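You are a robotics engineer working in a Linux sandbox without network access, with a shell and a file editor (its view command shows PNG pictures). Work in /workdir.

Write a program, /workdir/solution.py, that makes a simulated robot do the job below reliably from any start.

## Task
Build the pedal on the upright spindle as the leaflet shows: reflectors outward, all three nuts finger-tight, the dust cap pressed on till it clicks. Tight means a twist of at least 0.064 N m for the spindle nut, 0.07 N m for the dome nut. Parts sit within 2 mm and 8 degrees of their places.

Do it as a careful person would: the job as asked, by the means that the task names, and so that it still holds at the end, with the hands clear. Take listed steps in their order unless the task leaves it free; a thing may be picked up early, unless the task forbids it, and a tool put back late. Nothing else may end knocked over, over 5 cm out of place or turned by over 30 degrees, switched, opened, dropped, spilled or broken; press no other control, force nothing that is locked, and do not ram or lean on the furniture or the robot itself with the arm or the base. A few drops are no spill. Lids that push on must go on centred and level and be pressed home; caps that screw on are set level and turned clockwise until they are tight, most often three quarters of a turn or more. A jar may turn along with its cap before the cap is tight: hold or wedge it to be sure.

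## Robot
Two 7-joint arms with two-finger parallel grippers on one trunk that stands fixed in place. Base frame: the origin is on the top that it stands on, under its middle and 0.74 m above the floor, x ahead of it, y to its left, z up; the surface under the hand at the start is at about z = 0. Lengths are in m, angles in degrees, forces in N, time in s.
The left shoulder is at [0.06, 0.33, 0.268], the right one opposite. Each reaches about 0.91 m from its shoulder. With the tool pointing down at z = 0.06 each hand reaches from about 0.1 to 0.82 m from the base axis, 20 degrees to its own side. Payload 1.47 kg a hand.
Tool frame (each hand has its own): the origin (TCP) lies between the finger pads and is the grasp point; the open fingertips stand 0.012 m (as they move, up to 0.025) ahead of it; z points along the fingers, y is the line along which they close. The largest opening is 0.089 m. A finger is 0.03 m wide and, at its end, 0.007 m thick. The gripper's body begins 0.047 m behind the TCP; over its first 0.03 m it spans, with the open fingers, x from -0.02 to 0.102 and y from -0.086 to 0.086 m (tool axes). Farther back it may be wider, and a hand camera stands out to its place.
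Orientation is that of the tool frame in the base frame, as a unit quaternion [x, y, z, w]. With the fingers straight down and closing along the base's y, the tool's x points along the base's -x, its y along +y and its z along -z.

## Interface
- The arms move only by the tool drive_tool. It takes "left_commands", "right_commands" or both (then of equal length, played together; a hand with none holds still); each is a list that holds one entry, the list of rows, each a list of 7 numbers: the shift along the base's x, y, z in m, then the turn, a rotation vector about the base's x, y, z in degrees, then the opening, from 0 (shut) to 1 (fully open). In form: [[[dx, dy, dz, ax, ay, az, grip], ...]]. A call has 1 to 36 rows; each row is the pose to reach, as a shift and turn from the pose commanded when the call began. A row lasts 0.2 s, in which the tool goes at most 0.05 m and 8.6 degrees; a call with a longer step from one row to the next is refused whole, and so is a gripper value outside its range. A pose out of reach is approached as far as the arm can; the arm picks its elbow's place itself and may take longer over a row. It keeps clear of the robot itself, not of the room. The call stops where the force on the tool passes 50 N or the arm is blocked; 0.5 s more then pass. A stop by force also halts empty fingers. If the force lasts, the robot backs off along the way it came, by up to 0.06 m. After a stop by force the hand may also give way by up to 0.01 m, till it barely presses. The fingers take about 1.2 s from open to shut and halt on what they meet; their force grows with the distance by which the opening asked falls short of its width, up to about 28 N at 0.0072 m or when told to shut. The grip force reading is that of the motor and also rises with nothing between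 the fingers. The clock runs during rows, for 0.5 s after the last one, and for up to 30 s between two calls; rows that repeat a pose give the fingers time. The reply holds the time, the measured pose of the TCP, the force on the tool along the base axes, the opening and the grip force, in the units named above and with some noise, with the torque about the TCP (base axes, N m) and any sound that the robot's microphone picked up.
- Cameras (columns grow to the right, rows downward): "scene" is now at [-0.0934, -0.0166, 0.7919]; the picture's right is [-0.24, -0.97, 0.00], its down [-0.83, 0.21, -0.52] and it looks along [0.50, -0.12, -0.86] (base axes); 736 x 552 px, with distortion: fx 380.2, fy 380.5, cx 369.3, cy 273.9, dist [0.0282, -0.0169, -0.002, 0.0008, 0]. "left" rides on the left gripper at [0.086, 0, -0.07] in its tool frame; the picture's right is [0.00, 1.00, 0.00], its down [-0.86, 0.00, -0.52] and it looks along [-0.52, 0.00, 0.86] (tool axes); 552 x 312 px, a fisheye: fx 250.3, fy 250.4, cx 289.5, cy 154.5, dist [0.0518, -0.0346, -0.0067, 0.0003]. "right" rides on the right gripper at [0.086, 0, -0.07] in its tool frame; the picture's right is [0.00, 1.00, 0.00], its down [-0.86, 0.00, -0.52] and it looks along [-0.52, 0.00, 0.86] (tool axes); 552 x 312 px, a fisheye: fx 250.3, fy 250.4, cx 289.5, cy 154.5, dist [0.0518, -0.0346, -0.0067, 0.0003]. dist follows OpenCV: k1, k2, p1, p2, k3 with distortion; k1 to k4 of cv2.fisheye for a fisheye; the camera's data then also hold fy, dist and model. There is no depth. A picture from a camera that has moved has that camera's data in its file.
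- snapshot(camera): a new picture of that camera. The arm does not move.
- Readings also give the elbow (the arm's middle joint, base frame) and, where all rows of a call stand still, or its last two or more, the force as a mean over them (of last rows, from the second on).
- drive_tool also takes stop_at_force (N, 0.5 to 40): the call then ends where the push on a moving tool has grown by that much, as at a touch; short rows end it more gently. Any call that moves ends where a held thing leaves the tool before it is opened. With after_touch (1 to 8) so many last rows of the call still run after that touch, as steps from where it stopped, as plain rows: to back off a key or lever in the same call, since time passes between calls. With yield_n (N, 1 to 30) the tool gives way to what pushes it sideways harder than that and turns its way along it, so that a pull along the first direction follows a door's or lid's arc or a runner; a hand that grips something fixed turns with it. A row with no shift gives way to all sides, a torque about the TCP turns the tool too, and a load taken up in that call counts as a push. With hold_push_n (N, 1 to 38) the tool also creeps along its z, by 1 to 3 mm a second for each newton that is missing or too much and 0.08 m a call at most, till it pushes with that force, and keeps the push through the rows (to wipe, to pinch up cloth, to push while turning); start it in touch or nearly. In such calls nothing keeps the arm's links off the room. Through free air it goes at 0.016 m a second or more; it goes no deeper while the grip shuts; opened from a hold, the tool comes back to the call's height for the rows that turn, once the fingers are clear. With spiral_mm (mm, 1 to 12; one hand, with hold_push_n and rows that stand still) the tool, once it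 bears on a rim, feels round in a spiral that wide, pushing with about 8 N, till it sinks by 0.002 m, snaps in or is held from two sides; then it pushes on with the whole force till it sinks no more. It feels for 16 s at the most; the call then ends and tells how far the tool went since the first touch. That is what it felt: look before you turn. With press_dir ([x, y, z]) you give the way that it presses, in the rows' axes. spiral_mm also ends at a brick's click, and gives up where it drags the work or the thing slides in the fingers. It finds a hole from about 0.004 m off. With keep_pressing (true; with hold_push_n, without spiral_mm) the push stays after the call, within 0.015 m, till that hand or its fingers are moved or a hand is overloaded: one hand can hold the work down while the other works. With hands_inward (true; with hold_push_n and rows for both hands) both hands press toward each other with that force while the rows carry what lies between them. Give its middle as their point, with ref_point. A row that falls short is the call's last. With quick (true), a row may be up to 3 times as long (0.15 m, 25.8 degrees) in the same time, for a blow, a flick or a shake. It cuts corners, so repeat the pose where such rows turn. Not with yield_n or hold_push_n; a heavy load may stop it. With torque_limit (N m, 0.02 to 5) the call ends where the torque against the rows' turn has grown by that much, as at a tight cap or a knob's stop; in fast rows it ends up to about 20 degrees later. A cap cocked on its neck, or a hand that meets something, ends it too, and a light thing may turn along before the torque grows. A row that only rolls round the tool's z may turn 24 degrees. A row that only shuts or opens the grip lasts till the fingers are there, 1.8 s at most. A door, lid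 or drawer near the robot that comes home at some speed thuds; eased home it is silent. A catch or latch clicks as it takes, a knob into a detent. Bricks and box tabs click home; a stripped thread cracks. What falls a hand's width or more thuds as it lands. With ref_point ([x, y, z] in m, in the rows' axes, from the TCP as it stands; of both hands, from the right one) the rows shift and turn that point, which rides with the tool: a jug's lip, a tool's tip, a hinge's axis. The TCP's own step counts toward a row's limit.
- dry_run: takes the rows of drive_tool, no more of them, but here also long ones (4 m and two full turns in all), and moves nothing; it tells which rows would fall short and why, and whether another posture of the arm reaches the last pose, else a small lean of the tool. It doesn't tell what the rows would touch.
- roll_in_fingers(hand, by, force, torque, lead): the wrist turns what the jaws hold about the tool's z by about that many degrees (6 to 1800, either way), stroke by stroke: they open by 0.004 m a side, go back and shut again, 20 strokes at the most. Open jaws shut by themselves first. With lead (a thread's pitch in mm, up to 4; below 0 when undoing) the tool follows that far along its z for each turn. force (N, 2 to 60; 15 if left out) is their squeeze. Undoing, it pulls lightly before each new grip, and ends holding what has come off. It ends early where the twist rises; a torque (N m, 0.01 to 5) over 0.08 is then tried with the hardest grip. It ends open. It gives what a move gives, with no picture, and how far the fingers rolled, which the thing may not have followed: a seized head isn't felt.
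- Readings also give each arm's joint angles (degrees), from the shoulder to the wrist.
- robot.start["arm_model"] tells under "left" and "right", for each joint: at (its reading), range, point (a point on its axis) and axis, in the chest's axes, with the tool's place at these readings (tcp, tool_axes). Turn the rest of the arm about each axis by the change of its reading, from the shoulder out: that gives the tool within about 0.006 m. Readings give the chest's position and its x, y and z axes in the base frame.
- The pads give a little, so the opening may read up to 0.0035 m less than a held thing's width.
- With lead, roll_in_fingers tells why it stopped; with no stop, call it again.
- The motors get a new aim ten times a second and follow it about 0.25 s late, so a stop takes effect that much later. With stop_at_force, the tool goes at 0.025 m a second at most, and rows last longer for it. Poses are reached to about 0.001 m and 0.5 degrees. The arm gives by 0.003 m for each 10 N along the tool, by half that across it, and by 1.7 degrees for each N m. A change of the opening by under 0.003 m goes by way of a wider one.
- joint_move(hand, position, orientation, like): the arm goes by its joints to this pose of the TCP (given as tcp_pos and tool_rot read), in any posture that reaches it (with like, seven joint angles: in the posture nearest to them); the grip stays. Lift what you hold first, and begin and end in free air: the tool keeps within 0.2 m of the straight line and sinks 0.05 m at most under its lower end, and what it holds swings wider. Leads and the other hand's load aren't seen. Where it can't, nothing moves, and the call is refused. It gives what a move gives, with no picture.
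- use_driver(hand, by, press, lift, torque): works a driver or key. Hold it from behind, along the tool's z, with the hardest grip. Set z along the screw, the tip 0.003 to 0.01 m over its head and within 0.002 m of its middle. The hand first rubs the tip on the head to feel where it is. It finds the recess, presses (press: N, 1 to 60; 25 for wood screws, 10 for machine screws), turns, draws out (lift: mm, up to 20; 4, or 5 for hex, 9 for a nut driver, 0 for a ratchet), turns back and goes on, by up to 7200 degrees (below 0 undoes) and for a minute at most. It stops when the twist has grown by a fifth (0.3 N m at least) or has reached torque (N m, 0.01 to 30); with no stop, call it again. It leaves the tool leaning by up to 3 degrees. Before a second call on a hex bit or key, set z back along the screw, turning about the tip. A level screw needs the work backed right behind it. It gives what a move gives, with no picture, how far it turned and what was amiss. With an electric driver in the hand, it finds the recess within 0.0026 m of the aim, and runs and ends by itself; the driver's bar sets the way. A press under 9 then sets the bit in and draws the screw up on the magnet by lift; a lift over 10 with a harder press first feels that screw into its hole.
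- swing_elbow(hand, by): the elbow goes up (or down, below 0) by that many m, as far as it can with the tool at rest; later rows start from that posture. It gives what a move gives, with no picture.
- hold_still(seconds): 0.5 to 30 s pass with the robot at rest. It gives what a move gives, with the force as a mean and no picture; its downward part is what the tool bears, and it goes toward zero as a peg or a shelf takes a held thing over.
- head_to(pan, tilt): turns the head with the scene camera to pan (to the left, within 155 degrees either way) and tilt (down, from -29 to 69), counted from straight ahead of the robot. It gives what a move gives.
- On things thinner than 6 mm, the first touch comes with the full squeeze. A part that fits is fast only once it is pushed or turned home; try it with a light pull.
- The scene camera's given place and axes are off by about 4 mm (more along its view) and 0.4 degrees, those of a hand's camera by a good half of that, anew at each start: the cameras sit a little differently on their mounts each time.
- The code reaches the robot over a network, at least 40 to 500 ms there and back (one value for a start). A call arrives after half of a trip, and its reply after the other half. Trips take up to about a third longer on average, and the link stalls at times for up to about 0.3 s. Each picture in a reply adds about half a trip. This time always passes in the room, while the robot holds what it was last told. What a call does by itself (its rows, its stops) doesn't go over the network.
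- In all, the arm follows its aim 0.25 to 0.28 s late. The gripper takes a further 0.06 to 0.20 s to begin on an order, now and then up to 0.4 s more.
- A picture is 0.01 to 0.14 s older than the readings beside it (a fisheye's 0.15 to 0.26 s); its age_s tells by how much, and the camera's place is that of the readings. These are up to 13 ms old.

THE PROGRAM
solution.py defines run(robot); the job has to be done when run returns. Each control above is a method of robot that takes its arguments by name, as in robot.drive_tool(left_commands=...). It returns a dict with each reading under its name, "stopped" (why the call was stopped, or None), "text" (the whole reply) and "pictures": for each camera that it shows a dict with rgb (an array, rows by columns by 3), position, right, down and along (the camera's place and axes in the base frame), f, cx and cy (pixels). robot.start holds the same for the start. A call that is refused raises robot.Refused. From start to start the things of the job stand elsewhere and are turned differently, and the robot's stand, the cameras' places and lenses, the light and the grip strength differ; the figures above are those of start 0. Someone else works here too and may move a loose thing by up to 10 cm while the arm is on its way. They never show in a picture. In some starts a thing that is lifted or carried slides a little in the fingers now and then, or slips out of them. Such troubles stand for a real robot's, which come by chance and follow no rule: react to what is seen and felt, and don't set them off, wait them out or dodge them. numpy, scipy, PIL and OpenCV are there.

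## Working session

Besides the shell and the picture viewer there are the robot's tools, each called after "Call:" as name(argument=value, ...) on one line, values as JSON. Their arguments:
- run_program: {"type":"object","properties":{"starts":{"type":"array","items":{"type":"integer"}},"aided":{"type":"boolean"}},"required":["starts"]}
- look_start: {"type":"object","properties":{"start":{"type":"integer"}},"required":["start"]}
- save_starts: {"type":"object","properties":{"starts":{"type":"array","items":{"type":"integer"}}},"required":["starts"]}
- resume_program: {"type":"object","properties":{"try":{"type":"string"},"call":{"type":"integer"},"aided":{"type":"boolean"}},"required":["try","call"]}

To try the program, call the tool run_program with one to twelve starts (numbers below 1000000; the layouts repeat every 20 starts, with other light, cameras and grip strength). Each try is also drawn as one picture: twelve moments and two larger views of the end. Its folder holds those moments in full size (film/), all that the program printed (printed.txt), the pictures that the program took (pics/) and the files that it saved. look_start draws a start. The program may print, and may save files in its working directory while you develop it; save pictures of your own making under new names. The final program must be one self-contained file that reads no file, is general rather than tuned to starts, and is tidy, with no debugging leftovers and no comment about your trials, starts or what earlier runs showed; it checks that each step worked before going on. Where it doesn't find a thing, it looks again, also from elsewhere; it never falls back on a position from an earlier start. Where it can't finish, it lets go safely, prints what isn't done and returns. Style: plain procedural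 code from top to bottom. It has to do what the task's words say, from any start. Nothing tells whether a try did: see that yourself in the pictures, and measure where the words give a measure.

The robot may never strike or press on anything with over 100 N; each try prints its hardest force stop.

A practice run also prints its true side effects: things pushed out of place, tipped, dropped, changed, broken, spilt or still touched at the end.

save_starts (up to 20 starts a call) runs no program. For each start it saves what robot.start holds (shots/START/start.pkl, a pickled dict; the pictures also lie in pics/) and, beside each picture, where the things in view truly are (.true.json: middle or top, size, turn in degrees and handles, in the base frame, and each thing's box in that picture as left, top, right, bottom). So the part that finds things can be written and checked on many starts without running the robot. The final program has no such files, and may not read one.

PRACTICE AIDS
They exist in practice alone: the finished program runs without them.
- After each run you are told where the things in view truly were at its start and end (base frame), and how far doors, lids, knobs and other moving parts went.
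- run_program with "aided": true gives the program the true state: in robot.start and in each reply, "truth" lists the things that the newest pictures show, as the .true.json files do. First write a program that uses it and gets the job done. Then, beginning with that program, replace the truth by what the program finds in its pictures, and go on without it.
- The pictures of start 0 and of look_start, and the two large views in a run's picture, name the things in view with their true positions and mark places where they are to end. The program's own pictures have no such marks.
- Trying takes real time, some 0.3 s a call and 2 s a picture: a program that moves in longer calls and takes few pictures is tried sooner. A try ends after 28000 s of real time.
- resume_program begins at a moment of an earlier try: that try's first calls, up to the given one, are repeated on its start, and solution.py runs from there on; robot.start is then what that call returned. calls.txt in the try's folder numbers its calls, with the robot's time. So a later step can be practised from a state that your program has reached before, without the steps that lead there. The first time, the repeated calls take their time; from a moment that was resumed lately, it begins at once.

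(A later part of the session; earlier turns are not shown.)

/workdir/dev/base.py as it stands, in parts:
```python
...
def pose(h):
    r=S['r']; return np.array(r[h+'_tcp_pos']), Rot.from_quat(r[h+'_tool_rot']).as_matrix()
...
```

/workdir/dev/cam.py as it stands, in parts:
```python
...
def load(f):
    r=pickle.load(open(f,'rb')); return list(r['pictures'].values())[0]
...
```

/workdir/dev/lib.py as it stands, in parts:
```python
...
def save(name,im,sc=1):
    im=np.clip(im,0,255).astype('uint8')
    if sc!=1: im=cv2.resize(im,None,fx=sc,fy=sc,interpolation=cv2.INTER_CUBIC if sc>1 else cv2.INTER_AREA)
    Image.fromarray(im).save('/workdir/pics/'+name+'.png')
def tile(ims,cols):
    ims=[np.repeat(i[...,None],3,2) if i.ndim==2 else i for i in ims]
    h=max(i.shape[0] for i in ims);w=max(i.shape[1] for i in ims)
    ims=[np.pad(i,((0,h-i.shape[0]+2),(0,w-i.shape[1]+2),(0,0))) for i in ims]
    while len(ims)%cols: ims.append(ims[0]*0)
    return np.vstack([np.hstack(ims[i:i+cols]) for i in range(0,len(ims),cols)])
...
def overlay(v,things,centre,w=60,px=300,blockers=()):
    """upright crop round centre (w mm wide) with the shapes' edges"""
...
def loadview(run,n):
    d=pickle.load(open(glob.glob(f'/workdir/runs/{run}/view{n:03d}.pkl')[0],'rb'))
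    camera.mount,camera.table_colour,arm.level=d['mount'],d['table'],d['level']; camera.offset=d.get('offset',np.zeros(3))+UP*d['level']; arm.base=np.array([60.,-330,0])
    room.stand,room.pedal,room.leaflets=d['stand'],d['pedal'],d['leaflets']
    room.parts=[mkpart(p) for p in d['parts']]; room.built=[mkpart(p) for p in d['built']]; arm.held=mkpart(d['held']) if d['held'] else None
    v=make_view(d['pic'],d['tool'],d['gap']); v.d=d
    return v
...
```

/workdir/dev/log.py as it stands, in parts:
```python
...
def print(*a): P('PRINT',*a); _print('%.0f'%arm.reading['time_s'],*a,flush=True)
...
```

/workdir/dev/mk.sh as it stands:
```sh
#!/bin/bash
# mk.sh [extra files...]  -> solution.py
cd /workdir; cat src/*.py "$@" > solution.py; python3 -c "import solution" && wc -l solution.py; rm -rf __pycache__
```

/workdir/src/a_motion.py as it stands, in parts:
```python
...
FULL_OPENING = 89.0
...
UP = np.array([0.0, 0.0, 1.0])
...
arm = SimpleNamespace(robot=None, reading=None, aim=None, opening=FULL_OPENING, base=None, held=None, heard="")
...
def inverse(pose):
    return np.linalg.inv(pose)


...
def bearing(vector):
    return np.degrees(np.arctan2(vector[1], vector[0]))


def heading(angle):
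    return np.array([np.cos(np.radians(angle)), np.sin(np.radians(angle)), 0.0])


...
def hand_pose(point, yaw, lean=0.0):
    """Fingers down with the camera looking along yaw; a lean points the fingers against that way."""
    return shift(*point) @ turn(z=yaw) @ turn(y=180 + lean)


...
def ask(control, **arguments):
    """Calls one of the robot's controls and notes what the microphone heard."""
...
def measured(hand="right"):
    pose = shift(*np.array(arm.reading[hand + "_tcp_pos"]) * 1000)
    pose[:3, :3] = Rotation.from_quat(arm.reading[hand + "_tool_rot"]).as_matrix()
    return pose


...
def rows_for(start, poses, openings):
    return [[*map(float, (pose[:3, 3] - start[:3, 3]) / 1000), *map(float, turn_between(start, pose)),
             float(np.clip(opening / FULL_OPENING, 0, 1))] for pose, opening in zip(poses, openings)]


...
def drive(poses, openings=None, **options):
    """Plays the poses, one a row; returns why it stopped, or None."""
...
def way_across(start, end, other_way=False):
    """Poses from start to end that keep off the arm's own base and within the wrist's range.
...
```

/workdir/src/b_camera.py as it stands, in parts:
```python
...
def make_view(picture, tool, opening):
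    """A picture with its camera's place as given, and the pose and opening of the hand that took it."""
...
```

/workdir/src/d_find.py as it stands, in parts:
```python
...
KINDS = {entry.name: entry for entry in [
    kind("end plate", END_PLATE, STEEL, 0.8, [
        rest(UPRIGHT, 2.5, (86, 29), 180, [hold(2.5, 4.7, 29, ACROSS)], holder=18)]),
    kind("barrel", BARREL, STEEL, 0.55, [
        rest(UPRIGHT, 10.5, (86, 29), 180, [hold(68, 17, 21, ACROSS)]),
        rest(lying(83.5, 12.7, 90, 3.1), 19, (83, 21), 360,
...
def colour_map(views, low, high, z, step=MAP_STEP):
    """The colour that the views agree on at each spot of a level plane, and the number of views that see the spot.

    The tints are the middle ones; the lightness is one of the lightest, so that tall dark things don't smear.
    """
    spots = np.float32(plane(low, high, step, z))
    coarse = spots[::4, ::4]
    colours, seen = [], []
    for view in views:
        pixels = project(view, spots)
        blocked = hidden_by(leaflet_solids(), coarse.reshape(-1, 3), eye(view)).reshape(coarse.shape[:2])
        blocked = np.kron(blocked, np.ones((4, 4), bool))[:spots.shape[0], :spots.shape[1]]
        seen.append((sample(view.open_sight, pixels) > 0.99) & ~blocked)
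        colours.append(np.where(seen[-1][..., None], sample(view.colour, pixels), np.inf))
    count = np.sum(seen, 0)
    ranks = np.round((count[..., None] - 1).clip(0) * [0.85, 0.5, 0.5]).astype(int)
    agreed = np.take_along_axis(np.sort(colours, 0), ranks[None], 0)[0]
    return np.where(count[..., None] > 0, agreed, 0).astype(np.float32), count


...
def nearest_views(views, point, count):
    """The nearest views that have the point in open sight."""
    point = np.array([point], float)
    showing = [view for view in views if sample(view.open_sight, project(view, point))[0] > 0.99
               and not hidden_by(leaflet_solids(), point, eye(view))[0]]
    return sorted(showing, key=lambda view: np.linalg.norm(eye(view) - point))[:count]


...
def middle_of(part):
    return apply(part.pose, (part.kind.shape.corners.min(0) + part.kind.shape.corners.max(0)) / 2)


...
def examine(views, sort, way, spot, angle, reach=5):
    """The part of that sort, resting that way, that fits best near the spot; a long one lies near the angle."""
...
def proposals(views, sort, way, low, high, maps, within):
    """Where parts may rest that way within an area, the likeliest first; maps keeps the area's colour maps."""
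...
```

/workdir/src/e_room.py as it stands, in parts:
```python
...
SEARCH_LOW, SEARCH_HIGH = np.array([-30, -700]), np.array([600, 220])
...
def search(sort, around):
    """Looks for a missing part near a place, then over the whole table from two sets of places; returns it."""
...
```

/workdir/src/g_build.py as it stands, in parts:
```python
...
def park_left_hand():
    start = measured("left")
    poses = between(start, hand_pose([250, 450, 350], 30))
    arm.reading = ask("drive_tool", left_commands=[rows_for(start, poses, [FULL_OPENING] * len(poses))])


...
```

Call:
run_program(starts=[2,16,8,15], aided=true)

```text
start 2: the program ran to its end; ended at 788 s after 628 calls; force stops 0; side effects: none; picture: runs/023_start2/film.png
truly, at the start (base frame, m): large bearing middle [0.233, -0.06, 0.025], turned -84.0 degrees; pedal barrel middle [0.427, -0.255, 0.042], turned 81.0 degrees; small bearing middle [0.24, -0.128, 0.025], turned -84.0 degrees; brass washer middle [0.293, -0.054, 0.023], turned -84.0 degrees; pedal end plate middle [0.274, -0.386, 0.019], turned -90.0 degrees; rubber tread middle [0.128, -0.441, 0.031], turned 73.0 degrees; amber reflector middle [0.328, -0.418, 0.041], turned 0.0 degrees; rubber tread middle [0.365, -0.266, 0.031], turned -23.0 degrees; amber reflector middle [0.328, -0.354, 0.041], turned 0.0 degrees; spindle nut middle [0.3, -0.122, 0.025], turned -84.0 degrees; dust cap middle [0.125, -0.077, 0.01], turned -81.0 degrees; dome nut middle [0.19, -0.275, 0.007], turned -63.0 degrees; dome nut middle [0.304, -0.263, 0.013], turned 100.0 degrees; spoke guard middle [0.401, 0.06, 0.077], turned -90.0 degrees; shiny twenty-eight-tooth sprocket middle [0.353, 0.06, 0.065], turned -90.0 degrees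; peg board middle [0.306, -0.386, 0.012], turned -90.0 degrees
truly, at the end (base frame, m): large bearing middle [0.298, -0.23, 0.039], turned -125.0 degrees; pedal barrel middle [0.298, -0.23, 0.078], turned 89.0 degrees; small bearing middle [0.298, -0.23, 0.118], turned -102.0 degrees; pedal end plate middle [0.274, -0.386, 0.019], turned -90.0 degrees; rubber tread middle [0.128, -0.441, 0.031], turned 73.0 degrees; amber reflector middle [0.328, -0.418, 0.041], turned 0.0 degrees; rubber tread middle [0.299, -0.201, 0.077], turned 90.0 degrees; amber reflector middle [0.328, -0.354, 0.041], turned 0.0 degrees; spindle nut middle [0.298, -0.23, 0.126], turned -105.0 degrees; dust cap middle [0.125, -0.077, 0.01], turned -81.0 degrees; dome nut middle [0.19, -0.275, 0.007], turned -63.0 degrees; dome nut middle [0.48, -0.471, 0.007], turned -4.0 degrees; peg board middle [0.308, -0.087, 0.019], turned -84.0 degrees; leaflet middle [0.568, -0.15, 0.133], turned -92.0 degrees; peg board middle [0.303, 0.438, 0.015], turned -90.0 degrees; peg board middle [0.306, -0.386, 0.012], turned -90.0 degrees
752 Trying again: the hand finds no place to look from.
758 Trying again: the hand finds no place to look from.
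763 Trying again: the hand finds no place to look from.
768 Trying again: the hand finds no place to look from.
773 Trying again: the hand finds no place to look from.
778 Trying again: the hand finds no place to look from.
783 Not done: tread, reflector, reflector, end plate, dome nut, dome nut, dust cap, because the tread could not be fitted.
788 END real 736 cpu 73

start 16: the program ran to its end; ended at 1644 s after 1116 calls; force stops 0; side effects: none; picture: runs/023_start16/film.png
truly, at the start (base frame, m): large bearing middle [0.236, 0.059, 0.025], turned -90.0 degrees; pedal barrel middle [0.33, -0.117, 0.048], turned -76.0 degrees; small bearing middle [0.236, -0.009, 0.025], turned -90.0 degrees; brass washer middle [0.296, 0.059, 0.023], turned -90.0 degrees; pedal end plate middle [0.29, -0.315, 0.019], turned -108.0 degrees; rubber tread middle [0.155, -0.152, 0.031], turned -50.0 degrees; amber reflector middle [0.331, -0.362, 0.041], turned -18.0 degrees; rubber tread middle [0.087, -0.073, 0.031], turned -116.0 degrees; amber reflector middle [0.351, -0.301, 0.041], turned -18.0 degrees; spindle nut middle [0.296, -0.009, 0.025], turned -90.0 degrees; dust cap middle [0.2, -0.101, 0.01], turned -96.0 degrees; dome nut middle [0.43, -0.299, 0.017], turned 114.0 degrees; dome nut middle [0.419, -0.089, 0.007], turned -58.0 degrees; spoke guard middle [0.401, 0.16, 0.077], turned -90.0 degrees; shiny twenty-eight-tooth sprocket middle [0.353, 0.16, 0.065], turned -90.0 degrees; shiny sixteen-tooth sprocket middle [0.304, 0.16, 0.041], turned -90.0 degrees
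truly, at the end (base frame, m): large bearing middle [0.298, -0.13, 0.039], turned -124.0 degrees; pedal barrel middle [0.299, -0.13, 0.078], turned -90.0 degrees; small bearing middle [0.298, -0.13, 0.118], turned -124.0 degrees; brass washer middle [0.298, -0.13, 0.122], turned -105.0 degrees; pedal end plate middle [0.298, -0.13, 0.109], turned -90.0 degrees; rubber tread middle [0.299, -0.1, 0.077], turned 91.0 degrees; amber reflector middle [0.299, -0.092, 0.076], turned 91.0 degrees; rubber tread middle [0.299, -0.159, 0.077], turned -91.0 degrees; amber reflector middle [0.299, -0.167, 0.076], turned 89.0 degrees; spindle nut middle [0.298, -0.13, 0.126], turned -105.0 degrees; dust cap middle [0.299, -0.13, 0.126], turned -127.0 degrees; dome nut middle [0.298, -0.159, 0.117], turned 28.0 degrees; dome nut middle [0.299, -0.101, 0.117], turned -50.0 degrees; peg board middle [0.308, 0.025, 0.019], turned -90.0 degrees; leaflet middle [0.564, -0.128, 0.133], turned -93.0 degrees; lockring middle [0.203, 0.45, 0.007], turned -90.0 degrees
1639 The pedal is built.
1644 END real 1743 cpu 102

start 8: the program ran to its end; ended at 938 s after 700 calls; force stops 0; side effects: none; picture: runs/023_start8/film.png
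truly, at the start (base frame, m): large bearing middle [0.312, 0.047, 0.025], turned -91.0 degrees; pedal barrel middle [0.473, -0.026, 0.052], turned 59.0 degrees; small bearing middle [0.311, -0.021, 0.025], turned -91.0 degrees; brass washer middle [0.372, 0.045, 0.023], turned -91.0 degrees; pedal end plate middle [0.317, -0.257, 0.019], turned -108.0 degrees; rubber tread middle [0.426, -0.136, 0.031], turned 162.0 degrees; amber reflector middle [0.359, -0.304, 0.041], turned -18.0 degrees; rubber tread middle [0.488, -0.291, 0.012], turned -8.0 degrees; amber reflector middle [0.379, -0.243, 0.041], turned -18.0 degrees; spindle nut middle [0.371, -0.023, 0.025], turned -91.0 degrees; dust cap middle [0.241, -0.128, 0.01], turned 140.0 degrees; dome nut middle [0.186, -0.092, 0.007], turned 100.0 degrees; dome nut middle [0.487, -0.201, 0.007], turned 167.0 degrees; spoke guard middle [0.451, 0.16, 0.077], turned -90.0 degrees; peg board middle [0.348, -0.267, 0.012], turned -108.0 degrees; shiny twenty-eight-tooth sprocket middle [0.403, 0.16, 0.065], turned -90.0 degrees
truly, at the end (base frame, m): large bearing middle [0.348, -0.13, 0.039], turned -102.0 degrees; pedal barrel middle [0.348, -0.129, 0.078], turned 90.0 degrees; small bearing middle [0.348, -0.13, 0.118], turned -101.0 degrees; brass washer middle [0.348, -0.13, 0.122], turned -98.0 degrees; pedal end plate middle [0.317, -0.257, 0.019], turned -108.0 degrees; rubber tread middle [0.426, -0.136, 0.031], turned 162.0 degrees; amber reflector middle [0.359, -0.304, 0.041], turned -18.0 degrees; rubber tread middle [0.488, -0.291, 0.012], turned -8.0 degrees; amber reflector middle [0.379, -0.243, 0.041], turned -18.0 degrees; spindle nut middle [0.348, -0.13, 0.133], turned -152.0 degrees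; dust cap middle [0.241, -0.128, 0.01], turned 140.0 degrees; dome nut middle [0.186, -0.092, 0.007], turned 100.0 degrees; dome nut middle [0.487, -0.201, 0.007], turned 167.0 degrees; spoke guard middle [0.451, 0.16, 0.077], turned -90.0 degrees; shiny twenty-eight-tooth sprocket middle [0.403, 0.16, 0.065], turned -90.0 degrees; peg board middle [0.383, 0.011, 0.019], turned -91.0 degrees
308 Trying again: the fingers missed the small bearing.
565 Trying again: the spindle nut didn't come tight.
925 Not done: spindle nut, tread, tread, reflector, reflector, end plate, dome nut, dome nut, dust cap, because a spindle nut was not found.
938 END real 856 cpu 129

start 15: the program ran to its end; ended at 1684 s after 1068 calls; force stops 0; side effects: none; picture: runs/023_start15/film.png
truly, at the start (base frame, m): large bearing middle [0.286, 0.109, 0.025], turned -90.0 degrees; pedal barrel middle [0.45, -0.059, 0.042], turned 79.0 degrees; small bearing middle [0.286, 0.041, 0.025], turned -90.0 degrees; brass washer middle [0.346, 0.109, 0.023], turned -90.0 degrees; pedal end plate middle [0.227, -0.254, 0.019], turned -70.0 degrees; rubber tread middle [0.42, -0.263, 0.031], turned 137.0 degrees; amber reflector middle [0.289, -0.266, 0.041], turned 20.0 degrees; rubber tread middle [0.41, -0.355, 0.031], turned 154.0 degrees; amber reflector middle [0.267, -0.206, 0.041], turned 20.0 degrees; spindle nut middle [0.346, 0.041, 0.025], turned -90.0 degrees; dust cap middle [0.157, 0.031, 0.01], turned 78.0 degrees; dome nut middle [0.374, -0.028, 0.006], turned -4.0 degrees; spoke guard middle [0.451, 0.21, 0.077], turned -90.0 degrees; shiny twenty-eight-tooth sprocket middle [0.403, 0.21, 0.065], turned -90.0 degrees; shiny twenty-tooth sprocket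 middle [0.306, 0.21, 0.049], turned -90.0 degrees; shiny sixteen-tooth sprocket middle [0.354, 0.21, 0.041], turned -90.0 degrees
truly, at the end (base frame, m): large bearing middle [0.348, -0.08, 0.039], turned -111.0 degrees; pedal barrel middle [0.348, -0.079, 0.078], turned 79.0 degrees; small bearing middle [0.348, -0.08, 0.118], turned -112.0 degrees; brass washer middle [0.348, -0.08, 0.122], turned 157.0 degrees; pedal end plate middle [0.348, -0.079, 0.109], turned 78.0 degrees; rubber tread middle [0.353, -0.051, 0.077], turned 78.0 degrees; amber reflector middle [0.341, -0.116, 0.076], turned 79.0 degrees; rubber tread middle [0.342, -0.108, 0.077], turned -101.0 degrees; amber reflector middle [0.355, -0.042, 0.076], turned 78.0 degrees; spindle nut middle [0.348, -0.08, 0.126], turned -98.0 degrees; dust cap middle [0.157, 0.031, 0.01], turned 78.0 degrees; dome nut middle [0.374, -0.028, 0.006], turned -4.0 degrees; dome nut middle [0.353, -0.051, 0.117], turned 64.0 degrees; leaflet middle [0.451, -0.611, 0.133], turned -90.0 degrees; axle end cap middle [0.253, 0.42, 0.01], turned -90.0 degrees; sprocket spacer middle [0.257, 0.332, 0.027], turned -90.0 degrees
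1506 Trying again: the dome nut is not where it was.
1571 Trying again: the hand can't get at the dome nut.
1592 Trying again: the hand can't get at the dome nut.
1613 Trying again: the hand can't get at the dome nut.
1634 Trying again: the hand can't get at the dome nut.
1654 Trying again: the hand can't get at the dome nut.
1675 Trying again: the hand can't get at the dome nut.
1678 Not done: dome nut, dust cap, because the dome nut could not be fitted.
1684 END real 1636 cpu 131
```

```bash
cd /workdir; cut -c1-230 runs/023_start2/log.txt | awk '$1>650' | head -70
```

```text
 662.0     > roll_in_fingers {'by': 1800, 'lead': 1.25, 'force': 15, 'torque': 0.12}  {'fingers rolled': 1080.0, 'strokes': 7} z 149.4 side [-0.2 -0.2] F [-0.5, -0.3, -0.5] T [-0.05, -0.02, 0.0] gap 20.9 
 685.0     > roll_in_fingers {'by': 1800, 'lead': 1.25, 'force': 15, 'torque': 0.12} the twist at the wrist rose to the torque asked for {'fingers rolled': 109.0, 'strokes': 3} z 148.5 side [-0.8  0. ] F [0.1, -0.4, 0.1] T [0.01, 
 692.8   seat view 77 spindle nut THERE pedal 89.5 [ 0.3 -0.4] match 0.90 tone 1.82 raised -0.0 turned 15.5 off [0.7 0.6] true-bel [0.1 0.3 0.2] yaw -105.0 tilt 0
 692.8  fit_tread
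 704.2    close tread views 79  [ 365.2 -266.3   31. ] yaw -23  tilt 0 match 0.91 true-bel [-0.2  0.3 -0. ] yaw -23.0 tilt 0
 704.2    grip yaw -203 lean 0 point [ 0.   0.  13.8] roll 81 clear [6, 6]
 720.9      held view 83 0.51 d [ 0.1 -0.4 -0.1] rot [ 0.3  0.2 -0.1] foot [ 364.1 -266.1   24.7] true-bel [0.1 0.2 0.3] yaw -23.0 tilt 1
 720.9    picked gap 24.2 lean [-0. -0.] foot [ 364.1 -266.1   24.7] true-bel [0.1 0.2 0.3] yaw -23.0 tilt 1
 726.7     held view 84 0.44 d [-0.7  0.2 -0.1] rot [-0.  -0.6  0.4] foot [ 299.4 -202.6  152.3] true-bel [-0.3  0.2 -0.3] yaw 89.0 tilt 0
 729.1     held view 85 0.49 d [-0.  -0.  -0.1] rot [0.1 0.1 0.1] foot [ 298.1 -201.8  125.2] true-bel [-0.3 -0.1 -0.2] yaw 90.0 tilt 1
 735.8    in [-0.2  0.8 -4.4] foot [ 298.6 -201.1  113.1] true-bel [ 0.2  0.2 -0.1] yaw 90.0 tilt 1
 742.5    slid foot [ 299.5 -201.2   46.3] true-bel [-0.7  0.3 -0.3] yaw 90.0 tilt 1
 752.2   seat view 86 tread THERE pedal 89.0 [0.8 0.4] match 0.90 tone 2.37 raised 0.2 turned 0.3 off [ 0.2 -0.1] true-bel [-0.5  0.1 -0.6] yaw 90.0 tilt 0
 752.2  fit_tread
 752.2       dry: row 11, 12, 13 (row 11: the arm would meet the robot's body; short by 0.024 m and 7.0 degrees; another posture of the arm reaches 
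 752.2       dry: row 13, 14, 15 (row 13: the arm would meet the robot's body; short by 0.02 m and 8.0 degrees; another posture of the arm reaches t
 752.2       dry: row 10, 11, 12, 13 (row 10: the arm would meet the robot's body; short by 0.006 m and 1.0 degrees; no clear posture reaches the la
 752.2       dry: row 10, 11, 12, 13 (row 10: the arm would meet the robot's body; short by 0.006 m and 1.0 degrees; another posture of the arm reac
 752.2       dry: row 11, 12, 13 (row 11: the arm would meet the robot's body; short by 0.024 m and 2.0 degrees; another posture of the arm reaches 
 752.2       dry: row 15, 16, 17 (row 15: the arm would meet the robot's body; short by 0.014 m and 5.0 degrees; another posture of the arm reaches 
 752.2       dry: row 12, 13, 14 (row 12: the arm would meet the robot's body; short by 0.026 m and 7.0 degrees; another posture of the arm reaches 
 752.2       dry: row 14, 15, 16 (row 14: the arm would meet the robot's body; short by 0.019 m and 7.0 degrees; another posture of the arm reaches 
 752.2       dry: row 12, 13, 14 (row 12: the arm would meet the robot's body; short by 0.023 m and 5.0 degrees; another posture of the arm reaches 
 752.2       dry: row 11, 12 (row 11: the arm would meet the robot's body; short by 0.016 m and 2.0 degrees; another posture of the arm reaches the 
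 752.2       dry: row 12, 13, 14 (row 12: the arm would meet the robot's body; short by 0.007 m and 2.0 degrees; another posture of the arm reaches 
 752.2       dry: row 12, 13, 14 (row 12: the arm would meet the robot's body; short by 0.005 m and 1.0 degrees; another posture of the arm reaches 
 752.2       dry: row 13, 14, 15 (row 13: the arm would meet the robot's body; short by 0.011 m and 4.0 degrees; another posture of the arm reaches 
 752.2       dry: row 24, 25, 26, 27, 28, 29, 30, 31, 32, 33, 34, 35 (row 24: the arm would meet the robot's body; short by 0.002 m and 77.0 degrees
 752.2       dry: row 15, 16, 17, 18, 19, 20 (row 15: the arm would meet the robot's body; short by 0.003 m and 1.0 degrees; no clear posture reache
 752.2       dry: row 17, 18, 19, 20, 21, 22 (row 17: the arm would meet the robot's body; short by 0.011 m and 6.0 degrees; no clear posture reache
 752.2       dry: row 11, 12, 13 (row 11: the arm would meet the robot's body; short by 0.024 m and 0.0 degrees; no clear posture reaches the last p
 752.2       dry: row 20, 21, 22, 23, 24, 25 (row 20: the arm would meet the robot's body; short by 0.005 m and 3.0 degrees; no clear posture reache
 752.2       dry: row 16, 17, 18, 19, 20, 21, 22, 23, 24, 25 (row 16: the arm would meet the robot's body; short by 0.007 m and 4.0 degrees; no clea
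 752.2    TROUBLE the hand finds no place to look from
 752.2  PRINT Trying again: the hand finds no place to look from.
 752.2  free_hand
 758.1  fit_tread
 758.1       dry: row 11, 12, 13 (row 11: the arm would meet the robot's body; short by 0.024 m and 7.0 degrees; another posture of the arm reaches 
 758.1       dry: row 13, 14, 15 (row 13: the arm would meet the robot's body; short by 0.02 m and 8.0 degrees; another posture of the arm reaches t
 758.1       dry: row 10, 11, 12, 13 (row 10: the arm would meet the robot's body; short by 0.006 m and 1.0 degrees; no clear posture reaches the la
 758.1       dry: row 10, 11, 12, 13 (row 10: the arm would meet the robot's body; short by 0.006 m and 1.0 degrees; another posture of the arm reac
 758.1       dry: row 11, 12, 13 (row 11: the arm would meet the robot's body; short by 0.024 m and 2.0 degrees; another posture of the arm reaches 
 758.1       dry: row 16, 17, 18 (row 16: the arm would meet the robot's body; short by 0.017 m and 7.0 degrees; another posture of the arm reaches 
 758.1       dry: row 12, 13, 14 (row 12: the arm would meet the robot's body; short by 0.026 m and 7.0 degrees; another posture of the arm reaches 
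 758.1       dry: row 14, 15, 16 (row 14: the arm would meet the robot's body; short by 0.019 m and 7.0 degrees; another posture of the arm reaches 
 758.1       dry: row 12, 13, 14 (row 12: the arm would meet the robot's body; short by 0.023 m and 5.0 degrees; another posture of the arm reaches 
 758.1       dry: row 11, 12 (row 11: the arm would meet the robot's body; short by 0.016 m and 2.0 degrees; another posture of the arm reaches the 
 758.1       dry: row 12, 13, 14 (row 12: the arm would meet the robot's body; short by 0.007 m and 2.0 degrees; another posture of the arm reaches 
 758.1       dry: row 12, 13, 14 (row 12: the arm would meet the robot's body; short by 0.005 m and 1.0 degrees; another posture of the arm reaches 
 758.1       dry: row 13, 14, 15 (row 13: the arm would meet the robot's body; short by 0.011 m and 4.0 degrees; another posture of the arm reaches 
 758.1       dry: row 24, 25, 26, 27, 28, 29, 30, 31, 32, 33, 34, 35 (row 24: the arm would meet the robot's body; short by 0.002 m and 78.0 degrees
 758.1       dry: row 15, 16, 17, 18, 19, 20 (row 15: the arm would meet the robot's body; short by 0.007 m and 3.0 degrees; no clear posture reache
 758.1       dry: row 16, 17, 18, 19, 20, 21, 22 (row 16: the arm would meet the robot's body; short by 0.007 m and 4.0 degrees; no clear posture re
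 758.1       dry: row 11, 12, 13 (row 11: the arm would meet the robot's body; short by 0.024 m and 0.0 degrees; no clear posture reaches the last p
 758.1       dry: row 20, 21, 22, 23, 24, 25 (row 20: the arm would meet the robot's body; short by 0.011 m and 8.0 degrees; no clear posture reache
 758.1       dry: row 16, 17, 18, 19, 20, 21, 22, 23, 24, 25 (row 16: the arm would meet the robot's body; short by 0.007 m and 4.0 degrees; no clea
 758.1    TROUBLE the hand finds no place to look from
 758.1  PRINT Trying again: the hand finds no place to look from.
 758.1  free_hand
 763.1  fit_tread
 763.1       dry: row 11, 12, 13 (row 11: the arm would meet the robot's body; short by 0.024 m and 7.0 degrees; another posture of the arm reaches 
 763.1       dry: row 13, 14, 15 (row 13: the arm would meet the robot's body; short by 0.02 m and 8.0 degrees; another posture of the arm reaches t
 763.1       dry: row 10, 11, 12, 13 (row 10: the arm would meet the robot's body; short by 0.006 m and 1.0 degrees; no clear posture reaches the la
 763.1       dry: row 10, 11, 12, 13 (row 10: the arm would meet the robot's body; short by 0.006 m and 1.0 degrees; another posture of the arm reac
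 763.1       dry: row 11, 12, 13 (row 11: the arm would meet the robot's body; short by 0.024 m and 2.0 degrees; another posture of the arm reaches 
 763.1       dry: row 15, 16, 17 (row 15: the arm would meet the robot's body; short by 0.014 m and 5.0 degrees; another posture of the arm reaches 
 763.1       dry: row 12, 13, 14 (row 12: the arm would meet the robot's body; short by 0.026 m and 7.0 degrees; another posture of the arm reaches 
 763.1       dry: row 14, 15, 16 (row 14: the arm would meet the robot's body; short by 0.019 m and 7.0 degrees; another posture of the arm reaches 
 763.1       dry: row 12, 13, 14 (row 12: the arm would meet the robot's body; short by 0.023 m and 5.0 degrees; another posture of the arm reaches 
 763.1       dry: row 11, 12 (row 11: the arm would meet the robot's body; short by 0.016 m and 2.0 degrees; another posture of the arm reaches the 
```

```bash
cd /workdir; cut -c1-250 runs/023_start8/log.txt | awk '($1>270 && $1<345) || ($1>500 && $1<720)' | head -90
```

```text
 279.1   seat view 37 barrel THERE pedal 89.6 [-0.3  0.7] match 1.15 tone 1.57 raised 0.1 turned -0.0 off [-0.  0.] true-bel [0.5 0.3 0.2] yaw 90.0 tilt 0
 279.1  fit_small_bearing
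 292.3    close small bearing views 39  [310.4 -21.5  24.5] yaw -2  tilt 0 match 1.09 true-bel [0.6 0.5 0.5] yaw -91.0 tilt 0
 292.3    grip yaw -212 lean -0 point [ 0.   0.  21.9] roll 84 clear [6, 6]
 307.7    TROUBLE the fingers missed the small bearing
 307.7   PRINT Trying again: the fingers missed the small bearing.
 319.4    close small bearing views 43  [310.2 -22.   24.5] yaw -1  tilt 0 match 1.01 true-bel [-0.2  0.   0.5] yaw -92.0 tilt 0
 319.4    grip yaw -106 lean 0 point [ 0.   0.  21.9] roll -23 clear [6, 6]
 333.7      held view 47 0.44 d [-0.1 -0.1 -0.1] rot [ 0. -0.  0.] foot [310.9 -23.6  46.3] true-bel [0.1 0.6 0.2] yaw -92.0 tilt 0
 333.7    picked gap 15.6 lean [0. 0.] foot [310.9 -23.6  46.3] true-bel [0.1 0.6 0.2] yaw -92.0 tilt 0
 337.7     held view 48 0.42 d [-0.1  0.1 -0.1] rot [ 0.  0. -0.] foot [ 346.2 -131.8  153.3] true-bel [-0.2 -0.2  0.2] yaw -103.0 tilt 0
 340.2     held view 49 0.42 d [-0.1  0.  -0.1] rot [ 0.  -0.1 -0. ] foot [ 346.4 -131.   140.4] true-bel [ 0.5 -0.   0.1] yaw -103.0 tilt 0
 509.9   seat view 63 washer THERE pedal 89.5 [0.  0.6] match 1.01 tone 1.64 raised 0.3 turned 0.5 off [-1.4 -0.6] true-bel [-0.5  0.8  0.1] yaw -98.0 tilt 0
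 509.9  fit_spindle_nut
 523.3    close spindle nut views 65  [370.5 -23.3  25.3] yaw 1  tilt 0 match 1.21 true-bel [ 0.5  0.3 -0.3] yaw -91.0 tilt 0
 523.3    grip yaw -59 lean -0 point [ 0.  0. 20.] roll -80 clear [6, 6]
 537.7      held view 69 0.37 d [-0.2 -0.  -0.2] rot [-0.  -0.1  0. ] foot [370.  -23.4  47.6] true-bel [-0.   0.4  0.1] yaw -89.0 tilt 0
 537.7    picked gap 13.0 lean [-0. -0.] foot [370.  -23.4  47.6] true-bel [-0.   0.4  0.1] yaw -89.0 tilt 0
 541.7     held view 70 0.35 d [-0.1 -0.2  2.5] rot [ 0.  -0.4  0. ] foot [ 350.2 -131.1  151.3] true-bel [-0.2  1.1  0.4] yaw -105.0 tilt 0
 544.3     held view 71 0.24 d [0.  0.1 0. ] rot [-0. -0. -0.] foot [ 348.1 -131.   140. ] true-bel [-0.1  1.   0.8] yaw -105.0 tilt 1
 548.0     >  {'stop_at_force': 2.5} row 7 force b  z 160.0 side [1.  1.3] F [2.9, 0.8, -0.1] T [0.03, -0.09, 0.01] gap 13.2 foot [ 347.6 -130.3  131.8] true-bel [ 0.4  0.4 -1. ] yaw -105.0 tilt 0
 564.9     > roll_in_fingers {'by': 1800, 'lead': 1.25, 'force': 15, 'torque': 0.12} the grip shut on nothing {'fingers rolled': 40.0, 'strokes': 1} z 161.3 side [-1.5  2. ] F [0.1, 0.0, 0.3] T [-0.02, 0.0, -0.02] gap 0.0 
 564.9   TROUBLE the spindle nut didn't come tight
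 564.9  PRINT Trying again: the spindle nut didn't come tight.
 564.9  free_hand
 567.5  take_stock
 641.0  mount [-0.6  1.2 -2.5] offset [-0.4 -0.5 -0.1] stand [ 347.9 -130.     0. ] yaw 0.0 leaflets 3 real 586 cpu 86
 641.0  end plate 316 -257 1.07 ; tread 426 -135 1.02 ; tread 488 -291 1.05 L; dust cap 241 -127 1.01 ; reflector 358 -304 1.04 ; reflector 378 -243 1.12 ; dome nut 486 -201 1.00 ; dome nut 185 -91 0.97 ; spindle nut 370 -23 0.65 
 641.0  fit_spindle_nut
 671.1    close spindle nut views 87 NOT THERE [370.8 -23.1  13.3] yaw 17  tilt 0 match 0.65 true-bel [ -22.8 -106.9  119.7] yaw -152.0 tilt 0
 671.1   search
 689.2       dry: row 24, 25, 26, 27, 28, 29, 30, 31, 32 (row 24: the arm would meet the robot's body; short by 0.0 m and 101.0 degrees; another pos
 689.2       dry: row 24, 25, 26, 27, 28, 29, 30, 31, 32, 33, 34, 35 (row 24: the arm would meet the robot's body; short by 0.0 m and 104.0 degrees;
 689.2       dry: row 13, 14, 15, 16, 17, 18, 19 (row 13: the arm would meet the robot's body; short by 0.0 m and 93.0 degrees; another posture of t
 689.2       dry: row 11, 12 (row 11: the arm would meet the robot's body; short by 0.0 m and 6.0 degrees; another posture of the arm reaches the la
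 689.2       dry: row 25, 26, 27, 28, 29, 30, 31, 32, 33 (row 25: the arm would meet the robot's body; short by 0.0 m and 90.0 degrees; another post
 689.2       dry: row 24, 25, 26, 27, 28, 29, 30, 31, 32, 33, 34, 35 (row 24: the arm would meet the robot's body; short by 0.001 m and 97.0 degrees
 689.2       dry: row 13, 14, 15, 16, 17, 18 (row 13: joint 7 at its end (1 is at the shoulder); short by 0.001 m and 78.0 degrees; another posture 
 689.2       dry: row 13, 14, 15, 16, 17, 18 (row 13: joint 7 at its end (1 is at the shoulder); short by 0.001 m and 78.0 degrees; another posture 
 698.2    take_stock
```

```bash
cd /workdir; cut -c1-230 runs/023_start15/log.txt | awk '$1>1440 && $1<1600' | head -70; head -5 runs/023_start15/log.txt | cut -c1-500
```

```text
1464.6    mount [ 2.1  2.5 -2.5] offset [-0.4 -0.5  0.1] stand [347.9 -80.    0. ] yaw -0.0 leaflets 3 real 1476 cpu 109
1464.6    dust cap 156 31 1.12 ; dome nut 550 -413 0.61 L
1496.7    close dome nut views 160  [ 554.  -416.8   15.5] yaw 89 L tilt 0 match 0.58 true-bel [-180.   388.8   -9.5] yaw -4.0 tilt 90
1496.7    grip None
1496.7    grip None
1496.7    grip None
1496.7    grip yaw -181 lean -15 point [-12.    0.   21.5] roll 21 clear [4, 2]
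1506.3    TROUBLE the dome nut is not where it was
1506.3   PRINT Trying again: the dome nut is not where it was.
1521.2    close dome nut views 164 NOT THERE [ 554.  -416.8   15.5] yaw 89 L tilt 0 match 0.58 true-bel [-180.   388.8   -9.5] yaw -4.0 tilt 90
1521.2   search
1535.9       dry: row 13, 14, 15, 16, 17, 18, 19 (row 13: joint 7 at its end (1 is at the shoulder); short by 0.001 m and 108.0 degrees; another pos
1535.9       dry: row 11, 12, 13, 14, 15 (row 11: joint 7 at its end (1 is at the shoulder); short by 0.002 m and 5.0 degrees; another posture of th
1535.9       dry: row 25, 26, 27, 28, 29, 30, 31 (row 25: joint 7 at its end (1 is at the shoulder); short by 0.0 m and 108.0 degrees; another postu
1535.9       dry: row 25, 26, 27, 28, 29, 30, 31, 32, 33 (row 25: joint 7 at its end (1 is at the shoulder); short by 0.001 m and 103.0 degrees; ano
1535.9       dry: row 11, 12, 13, 14, 15, 16, 17, 18 (row 11: joint 7 at its end (1 is at the shoulder); short by 0.001 m and 3.0 degrees; another p
1535.9       dry: row 26, 27, 28, 29, 30, 31, 32, 33, 34 (row 26: joint 7 at its end (1 is at the shoulder); short by 0.002 m and 104.0 degrees; ano
1535.9       dry: row 12, 13, 14, 15, 16, 17, 18, 19 (row 12: joint 7 at its end (1 is at the shoulder); short by 0.002 m and 4.0 degrees; another p
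1535.9       dry: row 25, 26, 27, 28, 29, 30, 31, 32, 33, 34, 35, 36 (row 25: joint 7 at its end (1 is at the shoulder); short by 0.0 m and 109.0 de
1535.9       dry: row 12, 13, 14, 15, 16 (row 12: joint 7 at its end (1 is at the shoulder); short by 0.002 m and 5.0 degrees; another posture of th
1535.9       dry: row 25, 26, 27, 28, 29, 30, 31 (row 25: joint 7 at its end (1 is at the shoulder); short by 0.0 m and 113.0 degrees; another postu
1535.9       dry: row 25, 26, 27, 28, 29, 30, 31 (row 25: joint 7 at its end (1 is at the shoulder); short by 0.0 m and 104.0 degrees; another postu
1535.9       dry: row 26, 27, 28, 29, 30, 31, 32, 33, 34 (row 26: joint 7 at its end (1 is at the shoulder); short by 0.0 m and 107.0 degrees; anoth
1571.1    close dome nut views 172  [ 543.2 -408.5    5.5] yaw -3 L tilt 0 match 0.63 true-bel [-169.2  380.5    0.5] yaw -4.0 tilt 90
1571.1    grip None
1571.1    grip None
1571.1    grip None
1571.1    grip None
1571.1   drag
1571.1    TROUBLE the hand can't get at the dome nut
1571.1  PRINT Trying again: the hand can't get at the dome nut.
1571.1  free_hand
1575.0  fit_dome_nut
1592.1    close dome nut views 175  [ 542.9 -408.     5.5] yaw 179 L tilt 0 match 0.73 true-bel [-168.9  380.     0.5] yaw -4.0 tilt 90
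1592.1    grip None
1592.1    grip None
1592.1    grip None
1592.1    grip None
1592.1   drag
1592.1    TROUBLE the hand can't get at the dome nut
1592.1  PRINT Trying again: the hand can't get at the dome nut.
1592.1  free_hand
1595.7  fit_dome_nut
   3.1  survey
 110.7  mount [ 2.1  2.5 -2.5] offset [-0.4 -0.5  0.1] stand [347.9 -80.    0. ] yaw -0.0 leaflets 3 real 157 cpu 50
 110.7  end plate 226 -254 1.07 ; barrel 450 -58 1.15 ; tread 420 -262 1.10 ; tread 409 -355 0.98 ; dust cap 156 31 1.12 ; reflector 266 -205 1.05 ; reflector 288 -266 1.01 ; small bearing 286 41 1.05 ; large bearing 285 108 0.99 ; washer 346 109 1.11 ; spindle nut 345 40 1.06 ; dome nut 501 -58 0.66 
 110.7  clear_round_spindle
 110.7  fit_large_bearing
```

```bash
cd /workdir; export OMP_NUM_THREADS=1 OPENBLAS_NUM_THREADS=1; cat > dev/t45.py <<'EOF'
exec(open('/workdir/dev/lib.py').read())
run='023_start15'
d=pickle.load(open(f'/workdir/runs/{run}/view021.pkl','rb'))
V=[]
for n in range(21):
    e=pickle.load(open(f'/workdir/runs/{run}/view{n:03d}.pkl','rb')); 
    if n==0: loadview(run,21)
    V.append(make_view(e['pic'],e['tool'],e['gap']))
c=np.array([374,-28,6.])
W=nearest_views(V,c,10)
k=KINDS['dome nut']
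ims=[overlay(v,[],c,80,240) for v in W]
for z in (3,9):
    col,cnt=colour_map(V,c[:2]-60,c[:2]+60,z)
    ims.append(cv2.resize((col*[150,400,1200]+128)[::-1,::-1],(240,240),interpolation=0))
save('t45',tile(ims,6))
for way in k.rests:
    P=proposals(V,k,way,SEARCH_LOW,SEARCH_HIGH,{},1)
    print([(round(t,2),*s.round()) for t,s,a in P])
    for spot in (c[:2],c[:2]+3):
        p=examine(V,k,way,spot,0); print(middle_of(p),p.match,bearing((p.pose@inverse(way.pose))[:3,0]))
EOF
python3 dev/t45.py | sed 's/np.float64//g;s/np.float32//g'
```

```text
[((1.03), (350.0), (-78.0)), ((1.0), (502.0), (-60.0)), ((0.9), (324.0), (-44.0)), ((0.89), (378.0), (-118.0)), ((0.87), (318.0), (-118.0)), ((0.85), (320.0), (-42.0)), ((0.79), (208.0), (-402.0)), ((0.77), (318.0), (-120.0)), ((0.75), (374.0), (-46.0)), ((0.74), (160.0), (-402.0)), ((0.74), (374.0), (-120.0)), ((0.7), (-30.0), (86.0)), ((0.69), (496.0), (-60.0)), ((0.68), (208.0), (-510.0)), ((0.67), (340.0), (-128.0)), ((0.67), (352.0), (-128.0)), ((0.66), (354.0), (-128.0)), ((0.66), (180.0), (-400.0)), ((0.66), (376.0), (-40.0)), ((0.65), (190.0), (-400.0)), ((0.63), (310.0), (-94.0)), ((0.62), (532.0), (-254.0)), ((0.61), (310.0), (-68.0)), ((0.61), (310.0), (-84.0))]
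[374.18 -29.63   6.54] 1.036050485146282 26.40611201642532
[374.15 -29.89   6.54] 1.0287726065143943 24.245710691514972
[((1.03), (350.0), (-78.0)), ((1.0), (502.0), (-60.0)), ((0.9), (324.0), (-44.0)), ((0.89), (378.0), (-118.0)), ((0.87), (318.0), (-118.0)), ((0.85), (320.0), (-42.0)), ((0.79), (208.0), (-402.0)), ((0.77), (318.0), (-120.0)), ((0.75), (374.0), (-46.0)), ((0.74), (160.0), (-402.0)), ((0.74), (374.0), (-120.0)), ((0.7), (-30.0), (86.0)), ((0.69), (496.0), (-60.0)), ((0.68), (208.0), (-510.0)), ((0.67), (340.0), (-128.0)), ((0.67), (352.0), (-128.0)), ((0.66), (354.0), (-128.0)), ((0.66), (180.0), (-400.0)), ((0.66), (376.0), (-40.0)), ((0.65), (190.0), (-400.0)), ((0.63), (310.0), (-94.0)), ((0.62), (532.0), (-254.0)), ((0.61), (310.0), (-68.0)), ((0.61), (310.0), (-84.0))]
[371.64 -27.74   5.5 ] 0.9909499788227333 89.9526607946087
[371.64 -27.74   5.5 ] 0.9892143549457673 90.05803129480843
```

View /workdir/pics/t45.png

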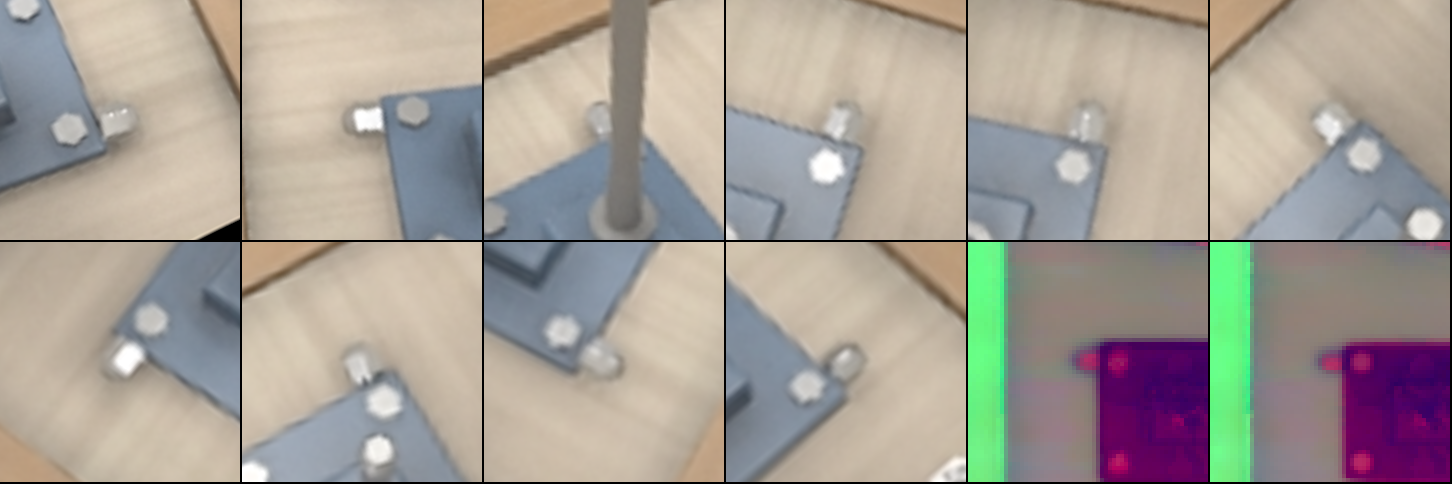

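```bash
cd /workdir; cat > dev/e11.py <<'EOF'

def run(robot):
    import re
    arm.robot, arm.reading, arm.held = robot, robot.start, None
    arm.aim, arm.opening = measured(), FULL_OPENING
    arm.base = np.array(robot.start["arm_model"]["right"]["point"][0]) * 1000
    print(arm.base, robot.start["arm_model"]["right"])
    park_left_hand()
    for b in (-58, 50):
      for rel in (0, 90, 180, 270):
        yaw=b+rel
        drive(way_across(arm.aim, hand_pose(arm.base*[1,1,0]+heading(b)*260+UP*300, yaw)))
        out='b %d rel %d J7 %d |'%(b,rel,arm.reading['right_joint angles'][6])
        for z in (35, 130, 250):
          out+=' z%d:'%z
          for lean in ((-45,-30,-15,0,15,30,45) if rel%180==0 else (0,)):
            rs=np.arange(260,20,-8)
            poses=[hand_pose(arm.base*[1,1,0]+heading(b)*r+UP*z, yaw, lean) for r in rs]
            r=ask('dry_run',right_commands=[rows_for(arm.aim,poses,[40]*len(poses))])
            m=r.get('right hand would fall short')
            if m:
                k=int(re.search(r'row (\d+)',m)[1]); why=re.search(r': (.*?)[;(]',m)[1]
                out+=' %d%s'%(rs[k-1],'' if 'body' in why else '('+why[:8]+')')
            else: out+=' ok'
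        print(out)
EOF
dev/mk.sh dev/e11.py
```

```text
2090 solution.py
```

Call:
run_program(starts=[2], aided=true)

```text
start 2: the program ran to its end; ended at 48 s after 107 calls; force stops 0; side effects: none; picture: runs/024_start2/film.png
truly, at the start (base frame, m): large bearing middle [0.233, -0.06, 0.025], turned -84.0 degrees; pedal barrel middle [0.427, -0.255, 0.042], turned 81.0 degrees; small bearing middle [0.24, -0.128, 0.025], turned -84.0 degrees; brass washer middle [0.293, -0.054, 0.023], turned -84.0 degrees; pedal end plate middle [0.274, -0.386, 0.019], turned -90.0 degrees; rubber tread middle [0.128, -0.441, 0.031], turned 73.0 degrees; amber reflector middle [0.328, -0.418, 0.041], turned 0.0 degrees; rubber tread middle [0.365, -0.266, 0.031], turned -23.0 degrees; amber reflector middle [0.328, -0.354, 0.041], turned 0.0 degrees; spindle nut middle [0.3, -0.122, 0.025], turned -84.0 degrees; dust cap middle [0.125, -0.077, 0.01], turned -81.0 degrees; dome nut middle [0.19, -0.275, 0.007], turned -63.0 degrees; dome nut middle [0.304, -0.263, 0.013], turned 100.0 degrees; spoke guard middle [0.401, 0.06, 0.077], turned -90.0 degrees; shiny twenty-eight-tooth sprocket middle [0.353, 0.06, 0.065], turned -90.0 degrees; peg board middle [0.306, -0.386, 0.012], turned -90.0 degrees
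truly, at the end (base frame, m): large bearing middle [0.233, -0.06, 0.025], turned -84.0 degrees; pedal barrel middle [0.427, -0.255, 0.042], turned 81.0 degrees; small bearing middle [0.24, -0.128, 0.025], turned -84.0 degrees; brass washer middle [0.293, -0.054, 0.023], turned -84.0 degrees; pedal end plate middle [0.274, -0.386, 0.019], turned -90.0 degrees; rubber tread middle [0.128, -0.441, 0.031], turned 73.0 degrees; amber reflector middle [0.328, -0.418, 0.041], turned 0.0 degrees; rubber tread middle [0.365, -0.266, 0.031], turned -23.0 degrees; amber reflector middle [0.328, -0.354, 0.041], turned 0.0 degrees; spindle nut middle [0.3, -0.122, 0.025], turned -84.0 degrees; dust cap middle [0.125, -0.077, 0.01], turned -81.0 degrees; dome nut middle [0.19, -0.275, 0.007], turned -63.0 degrees; dome nut middle [0.304, -0.263, 0.013], turned 100.0 degrees; peg board middle [0.308, -0.087, 0.019], turned -84.0 degrees; shiny twenty-tooth sprocket middle [0.256, 0.06, 0.049], turned -90.0 degrees; shiny twenty-eight-tooth sprocket middle [0.353, 0.06, 0.065], turned -90.0 degrees
[  60. -330.    0.] {'at': [-56.55, -34.75, 30.37, 118.58, 16.77, 92.22, 149.83], 'range': [[-175.0, 175.0], [-116.0, 118.0], [-175.0, 175.0], [-3.0, 181.0], [-175.0, 175.0], [-95.0, 178.0], [-175.0, 175.0]], 'point': [[0.06, -0.33, 0.0], [0.06, -0.33, 0.0], [-0.032, -0.1906, 0.2408], [0.0106, -0.2071, 0.2666], [0.3152, -0.3583, 0.354], [0.3152, -0.3583, 0.354], [0.3809, -0.3965, 0.257]], 'axis': [[0.0, 0.0, 1.0], [0.8344, 0.5511, 0.0], [-0.3141, 0.4756, 0.8216], [0.4909, 0.8222, -0.2882], [0.8639, -0.5022, 0.0388], [0.5026, 0.8645, 0.0], [0.0, 0.0, -1.0]], 'slides': [False, False, False, False, False, False, False], 'tcp': [0.3809, -0.3965, 0.1072], 'tool_axes': [[-1.0, 0.0, 0.0], [0.0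, 1.0, 0.0], [0.0, 0.0, -1.0]]}
b -58 rel 0 J7 164 | z35: 260 260 260 212 156 124 84 z130: 260 260 236 164 148 132 132 z250: 260 220 188 124 92 92 92
b -58 rel 90 J7 89 | z35: 164(joint 4 ) z130: 148 z250: 132
b -58 rel 180 J7 14 | z35: 84 76 100(joint 4 ) 164(joint 4 ) 228(joint 4 ) 260(joint 4 ) 260(joint 4 ) z130: 68 68 92 124 188(joint 2,) 260(joint 4 ) 260(joint 2,) z250: 76 76 68 84 116 148(joint 2 ) 252(joint 2,)
b -58 rel 270 J7 -59 | z35: 164(joint 4 ) z130: 148 z250: 140
b 50 rel 0 J7 -165 | z35: 260(joint 4 ) 260(joint 4 ) 228(joint 4 ) 172 140 116 84 z130: 260(joint 2,) 260(joint 4 ) 196(joint 2,) 172 148 124 92 z250: 252(joint 2,) 212 188 140 76 76 68
b 50 rel 90 J7 60 | z35: 180 z130: 148 z250: 132
b 50 rel 180 J7 -12 | z35: 84 84 100(joint 4 ) 164(joint 4 ) 228(joint 4 ) 260(joint 4 ) 260(joint 4 ) z130: 68 68 84 124 196(joint 2,) 260(joint 4 ) 260(joint 2,) z250: 68 68 68 76 108 148(joint 2 ) 260
b 50 rel 270 J7 -88 | z35: 164(joint 4 ) z130: 148 z250: 132
```

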